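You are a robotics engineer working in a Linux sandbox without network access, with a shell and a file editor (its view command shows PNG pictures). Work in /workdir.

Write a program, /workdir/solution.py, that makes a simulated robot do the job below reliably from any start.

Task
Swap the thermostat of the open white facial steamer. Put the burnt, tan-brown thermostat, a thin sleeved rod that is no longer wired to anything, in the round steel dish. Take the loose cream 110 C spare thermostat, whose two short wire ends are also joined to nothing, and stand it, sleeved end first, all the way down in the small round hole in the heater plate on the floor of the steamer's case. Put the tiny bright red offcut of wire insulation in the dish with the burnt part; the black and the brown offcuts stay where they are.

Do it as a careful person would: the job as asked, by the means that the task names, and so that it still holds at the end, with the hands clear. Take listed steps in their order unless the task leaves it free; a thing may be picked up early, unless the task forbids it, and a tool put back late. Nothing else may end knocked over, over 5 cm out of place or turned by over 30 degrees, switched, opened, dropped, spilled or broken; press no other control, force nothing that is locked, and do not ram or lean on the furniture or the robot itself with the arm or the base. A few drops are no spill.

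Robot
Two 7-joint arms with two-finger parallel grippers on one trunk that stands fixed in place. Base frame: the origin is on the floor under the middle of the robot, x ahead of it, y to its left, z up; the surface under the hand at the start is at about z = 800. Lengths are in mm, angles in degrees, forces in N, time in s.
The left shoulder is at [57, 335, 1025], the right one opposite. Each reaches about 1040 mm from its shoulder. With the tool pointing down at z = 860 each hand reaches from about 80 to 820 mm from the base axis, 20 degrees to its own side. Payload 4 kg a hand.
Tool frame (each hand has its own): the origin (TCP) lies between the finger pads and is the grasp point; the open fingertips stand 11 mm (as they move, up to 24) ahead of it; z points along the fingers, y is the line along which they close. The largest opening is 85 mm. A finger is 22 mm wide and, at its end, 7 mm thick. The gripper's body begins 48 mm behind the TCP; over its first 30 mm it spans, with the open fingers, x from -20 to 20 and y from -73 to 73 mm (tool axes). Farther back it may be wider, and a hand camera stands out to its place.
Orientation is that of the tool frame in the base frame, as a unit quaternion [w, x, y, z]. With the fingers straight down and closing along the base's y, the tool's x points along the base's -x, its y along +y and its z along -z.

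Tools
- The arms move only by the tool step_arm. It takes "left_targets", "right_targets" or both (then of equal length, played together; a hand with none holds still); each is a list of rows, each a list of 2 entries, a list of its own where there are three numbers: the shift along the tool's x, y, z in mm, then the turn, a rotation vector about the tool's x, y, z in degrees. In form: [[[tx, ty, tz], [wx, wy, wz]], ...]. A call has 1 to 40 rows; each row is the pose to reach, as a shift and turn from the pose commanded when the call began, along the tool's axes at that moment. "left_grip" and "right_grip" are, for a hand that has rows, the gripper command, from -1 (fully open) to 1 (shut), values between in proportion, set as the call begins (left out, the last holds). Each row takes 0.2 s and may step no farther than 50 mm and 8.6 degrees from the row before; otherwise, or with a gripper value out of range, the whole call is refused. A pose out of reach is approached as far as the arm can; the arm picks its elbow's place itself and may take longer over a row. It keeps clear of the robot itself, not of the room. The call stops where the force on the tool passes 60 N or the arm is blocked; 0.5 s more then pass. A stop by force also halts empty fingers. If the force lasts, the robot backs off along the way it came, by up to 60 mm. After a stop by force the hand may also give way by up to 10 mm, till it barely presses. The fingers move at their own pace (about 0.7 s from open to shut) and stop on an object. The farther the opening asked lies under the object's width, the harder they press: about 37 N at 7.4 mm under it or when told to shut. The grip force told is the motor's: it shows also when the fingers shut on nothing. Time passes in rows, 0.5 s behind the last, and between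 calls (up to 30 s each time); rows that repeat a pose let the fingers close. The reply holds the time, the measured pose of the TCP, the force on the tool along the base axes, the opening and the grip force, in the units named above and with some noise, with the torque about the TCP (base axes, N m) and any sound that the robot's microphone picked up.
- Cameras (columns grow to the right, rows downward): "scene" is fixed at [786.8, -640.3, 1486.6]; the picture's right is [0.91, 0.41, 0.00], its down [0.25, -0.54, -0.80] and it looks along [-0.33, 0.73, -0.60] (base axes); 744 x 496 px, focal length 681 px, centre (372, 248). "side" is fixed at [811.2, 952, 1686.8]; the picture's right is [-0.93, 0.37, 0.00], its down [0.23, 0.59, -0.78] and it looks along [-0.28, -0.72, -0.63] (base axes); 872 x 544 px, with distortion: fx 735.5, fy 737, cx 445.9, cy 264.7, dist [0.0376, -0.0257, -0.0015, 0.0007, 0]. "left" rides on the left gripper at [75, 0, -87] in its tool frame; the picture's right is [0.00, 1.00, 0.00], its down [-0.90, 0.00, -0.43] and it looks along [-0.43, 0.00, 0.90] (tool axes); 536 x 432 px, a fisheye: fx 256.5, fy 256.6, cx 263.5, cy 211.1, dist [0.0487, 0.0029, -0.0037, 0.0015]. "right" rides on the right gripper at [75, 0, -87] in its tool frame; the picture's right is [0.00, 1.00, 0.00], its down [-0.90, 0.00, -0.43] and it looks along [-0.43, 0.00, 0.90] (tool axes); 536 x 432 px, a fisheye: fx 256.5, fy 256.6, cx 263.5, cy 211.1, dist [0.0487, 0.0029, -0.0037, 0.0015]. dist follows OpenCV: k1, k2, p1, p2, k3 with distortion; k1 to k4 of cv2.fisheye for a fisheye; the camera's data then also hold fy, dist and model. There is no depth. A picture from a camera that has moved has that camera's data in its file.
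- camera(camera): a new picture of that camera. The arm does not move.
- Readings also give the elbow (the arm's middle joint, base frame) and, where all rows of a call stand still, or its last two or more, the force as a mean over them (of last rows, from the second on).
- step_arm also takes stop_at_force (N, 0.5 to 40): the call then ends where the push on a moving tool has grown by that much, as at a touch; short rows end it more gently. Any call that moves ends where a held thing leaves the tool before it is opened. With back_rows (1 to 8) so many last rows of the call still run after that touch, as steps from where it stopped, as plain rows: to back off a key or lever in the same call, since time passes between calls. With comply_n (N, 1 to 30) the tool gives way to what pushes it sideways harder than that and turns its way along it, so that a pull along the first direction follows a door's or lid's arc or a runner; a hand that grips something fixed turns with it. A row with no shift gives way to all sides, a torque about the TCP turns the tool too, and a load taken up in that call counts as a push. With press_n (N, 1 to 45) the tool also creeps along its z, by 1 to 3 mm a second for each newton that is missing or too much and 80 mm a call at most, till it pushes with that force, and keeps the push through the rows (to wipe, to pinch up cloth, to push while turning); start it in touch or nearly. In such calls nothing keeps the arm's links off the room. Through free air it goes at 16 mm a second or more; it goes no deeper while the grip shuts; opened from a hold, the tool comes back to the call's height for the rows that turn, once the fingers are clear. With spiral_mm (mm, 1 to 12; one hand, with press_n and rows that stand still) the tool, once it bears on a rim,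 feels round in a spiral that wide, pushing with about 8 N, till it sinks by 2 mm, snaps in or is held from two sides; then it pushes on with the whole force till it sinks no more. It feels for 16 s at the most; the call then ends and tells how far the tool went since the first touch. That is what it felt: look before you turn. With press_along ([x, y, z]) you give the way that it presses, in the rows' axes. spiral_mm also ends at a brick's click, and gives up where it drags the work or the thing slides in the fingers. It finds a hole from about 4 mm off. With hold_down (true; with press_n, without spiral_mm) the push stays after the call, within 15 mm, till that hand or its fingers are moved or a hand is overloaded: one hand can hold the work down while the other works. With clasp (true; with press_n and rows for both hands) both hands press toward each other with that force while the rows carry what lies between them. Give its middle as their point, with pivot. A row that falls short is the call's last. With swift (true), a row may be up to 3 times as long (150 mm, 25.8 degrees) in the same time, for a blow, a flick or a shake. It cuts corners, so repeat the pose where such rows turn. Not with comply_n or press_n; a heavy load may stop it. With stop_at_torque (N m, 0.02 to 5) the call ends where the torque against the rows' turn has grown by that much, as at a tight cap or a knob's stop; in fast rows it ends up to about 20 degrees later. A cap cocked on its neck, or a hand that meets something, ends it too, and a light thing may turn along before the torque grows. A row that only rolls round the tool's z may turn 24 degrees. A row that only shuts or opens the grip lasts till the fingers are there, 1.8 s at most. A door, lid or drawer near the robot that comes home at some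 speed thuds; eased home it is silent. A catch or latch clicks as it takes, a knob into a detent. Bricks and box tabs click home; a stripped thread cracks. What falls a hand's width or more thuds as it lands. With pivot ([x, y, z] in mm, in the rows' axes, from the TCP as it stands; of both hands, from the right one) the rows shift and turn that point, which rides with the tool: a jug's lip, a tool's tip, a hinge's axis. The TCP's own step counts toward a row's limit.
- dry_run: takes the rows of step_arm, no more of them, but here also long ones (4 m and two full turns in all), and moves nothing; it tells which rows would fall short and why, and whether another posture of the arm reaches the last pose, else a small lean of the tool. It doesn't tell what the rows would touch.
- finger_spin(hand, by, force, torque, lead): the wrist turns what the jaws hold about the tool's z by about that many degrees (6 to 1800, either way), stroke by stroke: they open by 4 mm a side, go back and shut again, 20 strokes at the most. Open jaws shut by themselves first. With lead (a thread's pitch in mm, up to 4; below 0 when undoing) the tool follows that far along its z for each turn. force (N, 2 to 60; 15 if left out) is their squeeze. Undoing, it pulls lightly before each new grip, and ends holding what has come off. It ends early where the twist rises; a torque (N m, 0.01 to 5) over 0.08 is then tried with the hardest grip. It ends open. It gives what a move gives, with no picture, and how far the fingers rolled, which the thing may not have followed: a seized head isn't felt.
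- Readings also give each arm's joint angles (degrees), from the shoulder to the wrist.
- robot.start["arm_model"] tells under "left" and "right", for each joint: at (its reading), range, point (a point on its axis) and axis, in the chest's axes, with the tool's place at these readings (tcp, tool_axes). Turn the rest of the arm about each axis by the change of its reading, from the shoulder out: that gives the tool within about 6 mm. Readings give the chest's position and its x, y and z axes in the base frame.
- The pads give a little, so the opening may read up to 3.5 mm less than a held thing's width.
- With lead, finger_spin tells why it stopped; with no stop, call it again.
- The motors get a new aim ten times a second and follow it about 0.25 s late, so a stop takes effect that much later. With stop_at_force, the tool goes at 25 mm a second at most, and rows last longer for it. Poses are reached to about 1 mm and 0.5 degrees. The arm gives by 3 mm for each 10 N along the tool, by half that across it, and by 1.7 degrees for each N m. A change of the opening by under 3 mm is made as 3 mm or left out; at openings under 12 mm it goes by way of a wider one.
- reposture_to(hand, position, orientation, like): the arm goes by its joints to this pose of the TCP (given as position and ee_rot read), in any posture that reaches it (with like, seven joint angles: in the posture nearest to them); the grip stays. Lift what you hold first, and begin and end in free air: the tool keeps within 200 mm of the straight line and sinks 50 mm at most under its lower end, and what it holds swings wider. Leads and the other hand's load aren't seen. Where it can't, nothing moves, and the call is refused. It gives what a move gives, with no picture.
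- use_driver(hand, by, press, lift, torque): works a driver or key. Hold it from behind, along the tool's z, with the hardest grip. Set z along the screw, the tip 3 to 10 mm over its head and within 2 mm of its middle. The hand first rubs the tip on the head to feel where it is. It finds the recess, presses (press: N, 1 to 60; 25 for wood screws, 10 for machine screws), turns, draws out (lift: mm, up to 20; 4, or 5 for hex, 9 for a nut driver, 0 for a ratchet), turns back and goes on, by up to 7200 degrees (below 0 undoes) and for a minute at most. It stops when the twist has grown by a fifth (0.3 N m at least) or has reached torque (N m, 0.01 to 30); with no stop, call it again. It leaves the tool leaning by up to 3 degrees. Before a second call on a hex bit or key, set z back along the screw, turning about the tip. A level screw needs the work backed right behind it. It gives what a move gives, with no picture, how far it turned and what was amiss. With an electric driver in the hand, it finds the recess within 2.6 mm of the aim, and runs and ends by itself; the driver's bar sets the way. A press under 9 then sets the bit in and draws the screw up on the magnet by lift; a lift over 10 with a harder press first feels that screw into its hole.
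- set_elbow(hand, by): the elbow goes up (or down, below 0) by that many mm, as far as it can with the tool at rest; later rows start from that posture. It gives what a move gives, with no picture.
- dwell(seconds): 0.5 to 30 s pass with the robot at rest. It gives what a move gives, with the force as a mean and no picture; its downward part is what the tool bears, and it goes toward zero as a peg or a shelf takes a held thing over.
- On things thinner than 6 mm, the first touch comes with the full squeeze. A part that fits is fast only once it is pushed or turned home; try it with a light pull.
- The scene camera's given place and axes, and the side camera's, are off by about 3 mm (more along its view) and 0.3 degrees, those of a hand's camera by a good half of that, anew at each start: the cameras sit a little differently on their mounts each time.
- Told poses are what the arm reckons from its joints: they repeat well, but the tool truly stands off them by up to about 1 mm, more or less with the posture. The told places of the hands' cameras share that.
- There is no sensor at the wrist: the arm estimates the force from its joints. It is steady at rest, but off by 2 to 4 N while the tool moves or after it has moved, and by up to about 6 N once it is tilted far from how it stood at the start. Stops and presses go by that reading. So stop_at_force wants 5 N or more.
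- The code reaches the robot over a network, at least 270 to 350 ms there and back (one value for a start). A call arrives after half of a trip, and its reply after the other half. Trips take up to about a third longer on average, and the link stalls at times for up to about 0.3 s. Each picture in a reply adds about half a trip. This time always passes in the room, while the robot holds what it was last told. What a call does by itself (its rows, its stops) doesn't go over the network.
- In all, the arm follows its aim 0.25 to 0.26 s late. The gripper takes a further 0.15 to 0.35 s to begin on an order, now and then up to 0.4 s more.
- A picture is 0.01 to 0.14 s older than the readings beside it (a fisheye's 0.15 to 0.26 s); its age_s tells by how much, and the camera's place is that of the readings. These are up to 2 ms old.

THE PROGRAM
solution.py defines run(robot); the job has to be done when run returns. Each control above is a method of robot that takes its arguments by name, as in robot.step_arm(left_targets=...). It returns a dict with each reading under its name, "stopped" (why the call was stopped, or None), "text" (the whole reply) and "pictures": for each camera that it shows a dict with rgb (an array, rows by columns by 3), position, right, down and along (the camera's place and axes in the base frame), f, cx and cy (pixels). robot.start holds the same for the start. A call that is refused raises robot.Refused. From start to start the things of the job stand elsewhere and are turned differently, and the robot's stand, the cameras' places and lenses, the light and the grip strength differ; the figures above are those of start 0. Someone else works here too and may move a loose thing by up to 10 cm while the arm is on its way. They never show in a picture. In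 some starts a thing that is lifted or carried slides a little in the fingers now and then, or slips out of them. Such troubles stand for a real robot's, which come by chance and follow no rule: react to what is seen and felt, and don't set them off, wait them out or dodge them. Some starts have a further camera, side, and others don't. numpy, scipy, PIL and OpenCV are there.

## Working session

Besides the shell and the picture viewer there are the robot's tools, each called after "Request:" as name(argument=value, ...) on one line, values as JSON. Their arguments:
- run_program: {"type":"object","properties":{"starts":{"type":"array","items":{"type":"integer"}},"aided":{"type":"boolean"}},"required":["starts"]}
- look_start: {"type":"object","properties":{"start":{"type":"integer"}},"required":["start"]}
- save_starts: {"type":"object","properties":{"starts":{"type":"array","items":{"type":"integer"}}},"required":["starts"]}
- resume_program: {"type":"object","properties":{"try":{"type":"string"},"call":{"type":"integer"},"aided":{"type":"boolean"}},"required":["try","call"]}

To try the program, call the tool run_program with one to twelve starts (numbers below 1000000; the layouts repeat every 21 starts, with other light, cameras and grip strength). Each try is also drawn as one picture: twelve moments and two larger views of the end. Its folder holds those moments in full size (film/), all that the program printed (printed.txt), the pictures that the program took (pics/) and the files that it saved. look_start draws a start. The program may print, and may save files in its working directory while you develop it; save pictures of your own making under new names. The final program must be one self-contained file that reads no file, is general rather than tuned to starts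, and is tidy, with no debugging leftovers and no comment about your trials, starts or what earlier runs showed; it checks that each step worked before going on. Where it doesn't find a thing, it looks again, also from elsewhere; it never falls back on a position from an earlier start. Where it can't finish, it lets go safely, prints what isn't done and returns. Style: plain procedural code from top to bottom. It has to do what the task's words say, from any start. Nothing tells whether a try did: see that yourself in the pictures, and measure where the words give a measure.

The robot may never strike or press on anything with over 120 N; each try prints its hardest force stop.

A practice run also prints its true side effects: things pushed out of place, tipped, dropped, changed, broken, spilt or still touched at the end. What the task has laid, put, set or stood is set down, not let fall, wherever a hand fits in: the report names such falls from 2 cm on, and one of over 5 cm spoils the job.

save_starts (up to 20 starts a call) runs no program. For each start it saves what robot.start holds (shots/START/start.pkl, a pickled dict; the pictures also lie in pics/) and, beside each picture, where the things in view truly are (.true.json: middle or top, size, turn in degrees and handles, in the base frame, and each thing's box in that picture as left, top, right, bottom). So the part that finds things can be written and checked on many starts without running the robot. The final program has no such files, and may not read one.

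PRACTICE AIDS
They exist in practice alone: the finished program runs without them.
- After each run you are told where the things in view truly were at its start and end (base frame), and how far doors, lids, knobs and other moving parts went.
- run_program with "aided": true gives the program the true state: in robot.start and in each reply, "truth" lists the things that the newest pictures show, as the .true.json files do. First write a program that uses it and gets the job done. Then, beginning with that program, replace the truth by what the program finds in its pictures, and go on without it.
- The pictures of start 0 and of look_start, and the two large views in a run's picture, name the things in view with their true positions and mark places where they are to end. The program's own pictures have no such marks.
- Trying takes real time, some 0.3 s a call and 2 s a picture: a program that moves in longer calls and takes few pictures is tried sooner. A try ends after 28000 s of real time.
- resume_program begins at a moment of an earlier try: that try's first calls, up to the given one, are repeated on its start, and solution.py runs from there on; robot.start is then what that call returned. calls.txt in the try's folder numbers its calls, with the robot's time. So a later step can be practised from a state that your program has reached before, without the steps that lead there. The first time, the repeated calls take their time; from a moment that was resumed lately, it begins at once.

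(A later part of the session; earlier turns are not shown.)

View /workdir/runs/034_start367277/film.png

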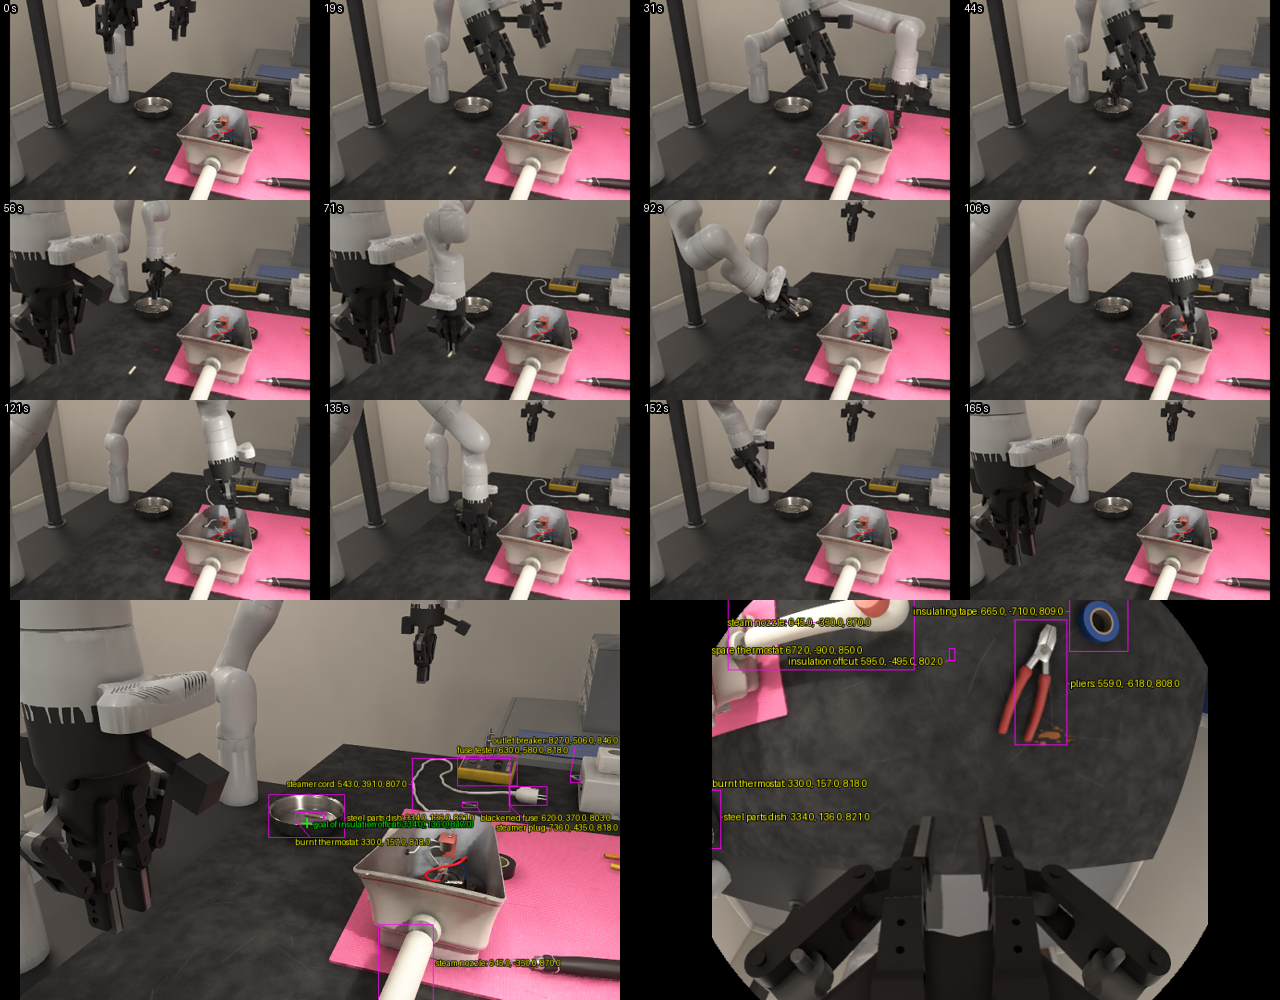

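Request:
run_program(starts=[745684,439618,790136])

```text
start 745684: the program ran to its end; ended at 162 s after 73 calls; force stops 0; side effects: none; picture: runs/035_start745684/film.png
truly, at the start (base frame, mm): burnt thermostat middle [719.0, 220.0, 809.0], turned -90.0 degrees; steel parts dish middle [332.0, 370.0, 821.0], turned -137.0 degrees; spare thermostat middle [430.0, -181.0, 804.0], turned 0.0 degrees; insulation offcut middle [450.0, -50.0, 802.0], turned -90.0 degrees; heat knob middle [545.0, -74.0, 889.0], turned to 35.0 degrees (shut -35.0, open 35.0); steamer power switch middle [542.0, -19.0, 884.0], turned to -25.0 degrees (shut -25.0, open 25.0); wired thermostat middle [596.0, -82.0, 844.0], turned 177.0 degrees; white switch lead middle [605.0, 13.0, 900.0]; thermostat lead middle [614.0, -54.0, 861.0]; red wire splice middle [655.0, -48.0, 882.0], turned 106.0 degrees; thermostat lead middle [599.0, -30.0, 842.0]; red wire middle [646.0, -10.0, 884.0]; facial steamer middle [645.0, -58.0, 875.0], turned -90.0 degrees; white lamp lead middle [619.0, 26.0, 881.0]; steam nozzle middle [645.0, -300.0, 870.0], turned to -0.0 degrees (shut 0.0, open 90.0); brown wire middle [619.0, 5.0, 851.0]
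truly, at the end (base frame, mm): burnt thermostat middle [327.0, 389.0, 818.0], turned -90.0 degrees; steel parts dish middle [332.0, 370.0, 821.0], turned -137.0 degrees; spare thermostat middle [673.0, -40.0, 850.0], turned 10.0 degrees; insulation offcut middle [330.0, 349.0, 816.0], turned -85.0 degrees; steamer cord middle [543.0, 441.0, 807.0]; pliers middle [559.0, -568.0, 808.0], turned -15.0 degrees; fuse test button middle [594.0, 630.0, 831.0], slid to -0.0 (shut 0.0, open 2.0); insulation offcut middle [595.0, -445.0, 802.0], turned 110.0 degrees; blackened fuse middle [620.0, 420.0, 803.0], turned -11.0 degrees; fuse tester middle [630.0, 630.0, 818.0], turned -90.0 degrees; steam nozzle middle [645.0, -300.0, 870.0], turned to 0.0 degrees (shut 0.0, open 90.0); insulating tape middle [665.0, -660.0, 809.0], turned -20.0 degrees; steamer plug middle [736.0, 485.0, 818.0], turned -90.0 degrees; insulating tape middle [650.0, 285.0, 814.0], turned 50.0 degrees; outlet breaker middle [827.0, 556.0, 846.0], turned to 25.0 degrees (shut -25.0, open 25.0); glass fuse middle [795.0, 415.0, 803.0], turned -73.0 degrees
truly, parts that move: heat knob turns from -35 (shut) to 35 (open) degrees: 35 at the start, 35 to 35 on the way, 35 at the end; steamer power switch turns from -25 (shut) to 25 (open) degrees: -25 at the start, -25 to -25 on the way, -25 at the end; steam nozzle turns from 0 (shut) to 90 (open) degrees: -0 at the start, -0 to -0 on the way, 0 at the end; arm set screw turns from 0 (shut) to 540 (open) degrees: 0 at the start, 0 to 0 on the way, 0 at the end; fuse test button slides from 0 (shut) to 2 (open) mm: -0 at the start, -0 to -0 on the way, -0 at the end; rear strap screw turns from 0 (shut) to 540 (open) degrees: 0 at the start, 0 to 0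 on the way, 0 at the end; nose plate screw turns from 0 (shut) to 540 (open) degrees: 0 at the start, 0 to 0 on the way, 0 at the end; outlet breaker turns from -25 (shut) to 25 (open) degrees: 25 at the start, 25 to 25 on the way, 25 at the end
Done: burnt thermostat and red offcut in the dish, spare in the hole.

start 439618: the program ran to its end; ended at 164 s after 73 calls; force stops 0; side effects: none; picture: runs/035_start439618/film.png
truly, at the start (base frame, mm): burnt thermostat middle [769.0, 220.0, 809.0], turned -90.0 degrees; steel parts dish middle [330.0, 393.0, 821.0], turned 152.0 degrees; spare thermostat middle [480.0, -181.0, 804.0], turned 0.0 degrees; heater hole top [723.0, -40.0, 819.0], turned -90.0 degrees; insulation offcut middle [500.0, -50.0, 802.0], turned -90.0 degrees; steamer power switch middle [592.0, -19.0, 884.0], turned to -25.0 degrees (shut -25.0, open 25.0); heat knob middle [595.0, -74.0, 889.0], turned to 35.0 degrees (shut -35.0, open 35.0); white switch lead middle [655.0, 13.0, 900.0]; white lamp lead middle [669.0, 26.0, 881.0]; brown wire middle [669.0, 5.0, 851.0]; red wire middle [696.0, -10.0, 884.0]; insulating tape middle [700.0, 285.0, 814.0], turned 50.0 degrees; thermostat lead middle [649.0, -30.0, 842.0]; blue wire middle [711.0, 14.0, 871.0]; steamer cord middle [593.0, 441.0, 807.0]; wired thermostat middle [646.0, -82.0, 844.0], turned 177.0 degrees
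truly, at the end (base frame, mm): burnt thermostat middle [324.0, 412.0, 818.0], turned -90.0 degrees; steel parts dish middle [330.0, 393.0, 821.0], turned 152.0 degrees; spare thermostat middle [724.0, -40.0, 850.0], turned 10.0 degrees; heater hole top [723.0, -40.0, 819.0], turned -90.0 degrees; insulation offcut middle [333.0, 373.0, 816.0], turned -90.0 degrees; steamer cord middle [593.0, 441.0, 807.0]; pliers middle [609.0, -568.0, 808.0], turned -15.0 degrees; fuse test button middle [644.0, 630.0, 831.0], slid to -0.0 (shut 0.0, open 2.0); insulation offcut middle [645.0, -445.0, 802.0], turned 110.0 degrees; blackened fuse middle [670.0, 420.0, 803.0], turned -11.0 degrees; fuse tester middle [680.0, 630.0, 818.0], turned -90.0 degrees; steam nozzle middle [695.0, -300.0, 870.0], turned to 0.0 degrees (shut 0.0, open 90.0); insulating tape middle [715.0, -660.0, 809.0], turned -20.0 degrees; steamer plug middle [786.0, 485.0, 818.0], turned -90.0 degrees; insulating tape middle [700.0, 285.0, 814.0], turned 50.0 degrees; insulation offcut middle [765.0, 390.0, 802.0], turned 75.0 degrees
truly, parts that move: steamer power switch turns from -25 (shut) to 25 (open) degrees: -25 at the start, -25 to -25 on the way, -25 at the end; heat knob turns from -35 (shut) to 35 (open) degrees: 35 at the start, 35 to 35 on the way, 35 at the end; steam nozzle turns from 0 (shut) to 90 (open) degrees: -0 at the start, -0 to -0 on the way, 0 at the end; fuse test button slides from 0 (shut) to 2 (open) mm: -0 at the start, -0 to -0 on the way, -0 at the end; arm set screw turns from 0 (shut) to 540 (open) degrees: 0 at the start, 0 to 0 on the way, 0 at the end; rear strap screw turns from 0 (shut) to 540 (open) degrees: 0 at the start, 0 to 0 on the way, 0 at the end; nose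 plate screw turns from 0 (shut) to 540 (open) degrees: 0 at the start, 0 to 0 on the way, 0 at the end
Done: burnt thermostat and red offcut in the dish, spare in the hole.

start 790136: the program ran to its end; ended at 162 s after 73 calls; force stops 0; side effects: none; picture: runs/035_start790136/film.png
truly, at the start (base frame, mm): burnt thermostat middle [769.0, 170.0, 809.0], turned -90.0 degrees; steel parts dish middle [365.0, 365.0, 821.0], turned -24.0 degrees; spare thermostat middle [480.0, -231.0, 804.0], turned 0.0 degrees; heater hole top [723.0, -90.0, 819.0], turned -90.0 degrees; insulation offcut middle [500.0, -100.0, 802.0], turned -90.0 degrees; heat knob middle [595.0, -124.0, 889.0], turned to 35.0 degrees (shut -35.0, open 35.0); steamer power switch middle [592.0, -69.0, 884.0], turned to -25.0 degrees (shut -25.0, open 25.0); arm set screw middle [691.0, -142.0, 886.0], turned to 0.0 degrees (shut 0.0, open 540.0); wired thermostat middle [646.0, -132.0, 844.0], turned 177.0 degrees; thermostat lead middle [664.0, -104.0, 861.0]; white switch lead middle [655.0, -37.0, 900.0]; steam nozzle middle [695.0, -350.0, 870.0], turned to -0.0 degrees (shut 0.0, open 90.0); red wire splice middle [705.0, -98.0, 882.0], turned 106.0 degrees; thermostat lead middle [649.0, -80.0, 842.0]; facial steamer middle [695.0, -108.0, 875.0], turned -90.0 degrees; rear strap screw middle [719.0, -148.0, 860.0], turned to 0.0 degrees (shut 0.0, open 540.0)
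truly, at the end (base frame, mm): burnt thermostat middle [362.0, 383.0, 818.0], turned -90.0 degrees; steel parts dish middle [365.0, 365.0, 821.0], turned -24.0 degrees; spare thermostat middle [723.0, -90.0, 850.0], turned 10.0 degrees; heater hole top [723.0, -90.0, 819.0], turned -90.0 degrees; insulation offcut middle [365.0, 342.0, 816.0], turned -90.0 degrees; fuse test button middle [644.0, 580.0, 831.0], slid to -0.0 (shut 0.0, open 2.0); steamer cord middle [593.0, 391.0, 807.0]; pliers middle [609.0, -618.0, 808.0], turned -15.0 degrees; insulation offcut middle [645.0, -495.0, 802.0], turned 110.0 degrees; steam nozzle middle [695.0, -350.0, 870.0], turned to 0.0 degrees (shut 0.0, open 90.0); fuse tester middle [680.0, 580.0, 818.0], turned -90.0 degrees; blackened fuse middle [670.0, 370.0, 803.0], turned -11.0 degrees; steamer plug middle [786.0, 435.0, 818.0], turned -90.0 degrees; insulating tape middle [715.0, -710.0, 809.0], turned -20.0 degrees; insulating tape middle [700.0, 235.0, 814.0], turned 50.0 degrees; heat knob middle [595.0, -124.0, 889.0], turned to 35.0 degrees (shut -35.0, open 35.0)
truly, parts that move: heat knob turns from -35 (shut) to 35 (open) degrees: 35 at the start, 35 to 35 on the way, 35 at the end; steamer power switch turns from -25 (shut) to 25 (open) degrees: -25 at the start, -25 to -25 on the way, -25 at the end; arm set screw turns from 0 (shut) to 540 (open) degrees: 0 at the start, 0 to 0 on the way, 0 at the end; steam nozzle turns from 0 (shut) to 90 (open) degrees: -0 at the start, -0 to -0 on the way, 0 at the end; rear strap screw turns from 0 (shut) to 540 (open) degrees: 0 at the start, 0 to 0 on the way, 0 at the end; fuse test button slides from 0 (shut) to 2 (open) mm: -0 at the start, -0 to -0 on the way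, -0 at the end; corner plate screw turns from 0 (shut) to 540 (open) degrees: 0 at the start, 0 to 0 on the way, 0 at the end
Done: burnt thermostat and red offcut in the dish, spare in the hole.
```

```bash
cd /workdir && cmp solution.py final_v2.py && echo same && wc -l solution.py && python3 -m py_compile solution.py && ls && grep -n "open(\|truth\|imwrite\|pickle\|TODO\|start 0\|run 0" solution.py | head; python3 -c "
print([s%21 for s in [947142, 883933, 967599, 901681, 976800, 958783, 984762, 967291, 952173, 931195, 844992, 984580,920112,973495]])"
```

```text
same
1219 solution.py
__pycache__
base.py
body.py
build.sh
ds.py
exp1.py
exp2.py
exp3.py
fb.py
final_v1.py
final_v2.py
kin.py
mont.py
off.py
pics
rs.py
runs
shots
solution.py
src
src_v1
start0
summ.py
t1.py
t10.py
t11.py
t12.py
t13.py
t14.py
t15.py
t16.py
t17.py
t18.py
t19.py
t2.py
t20.py
t3.py
t4.py
t5.py
t6.py
t7.py
t8.py
t9.py
tr.py
v
v1_dev.py
v2_dev.py
vis.py
[0, 1, 3, 4, 6, 7, 9, 10, 12, 13, 15, 16, 18, 19]
```

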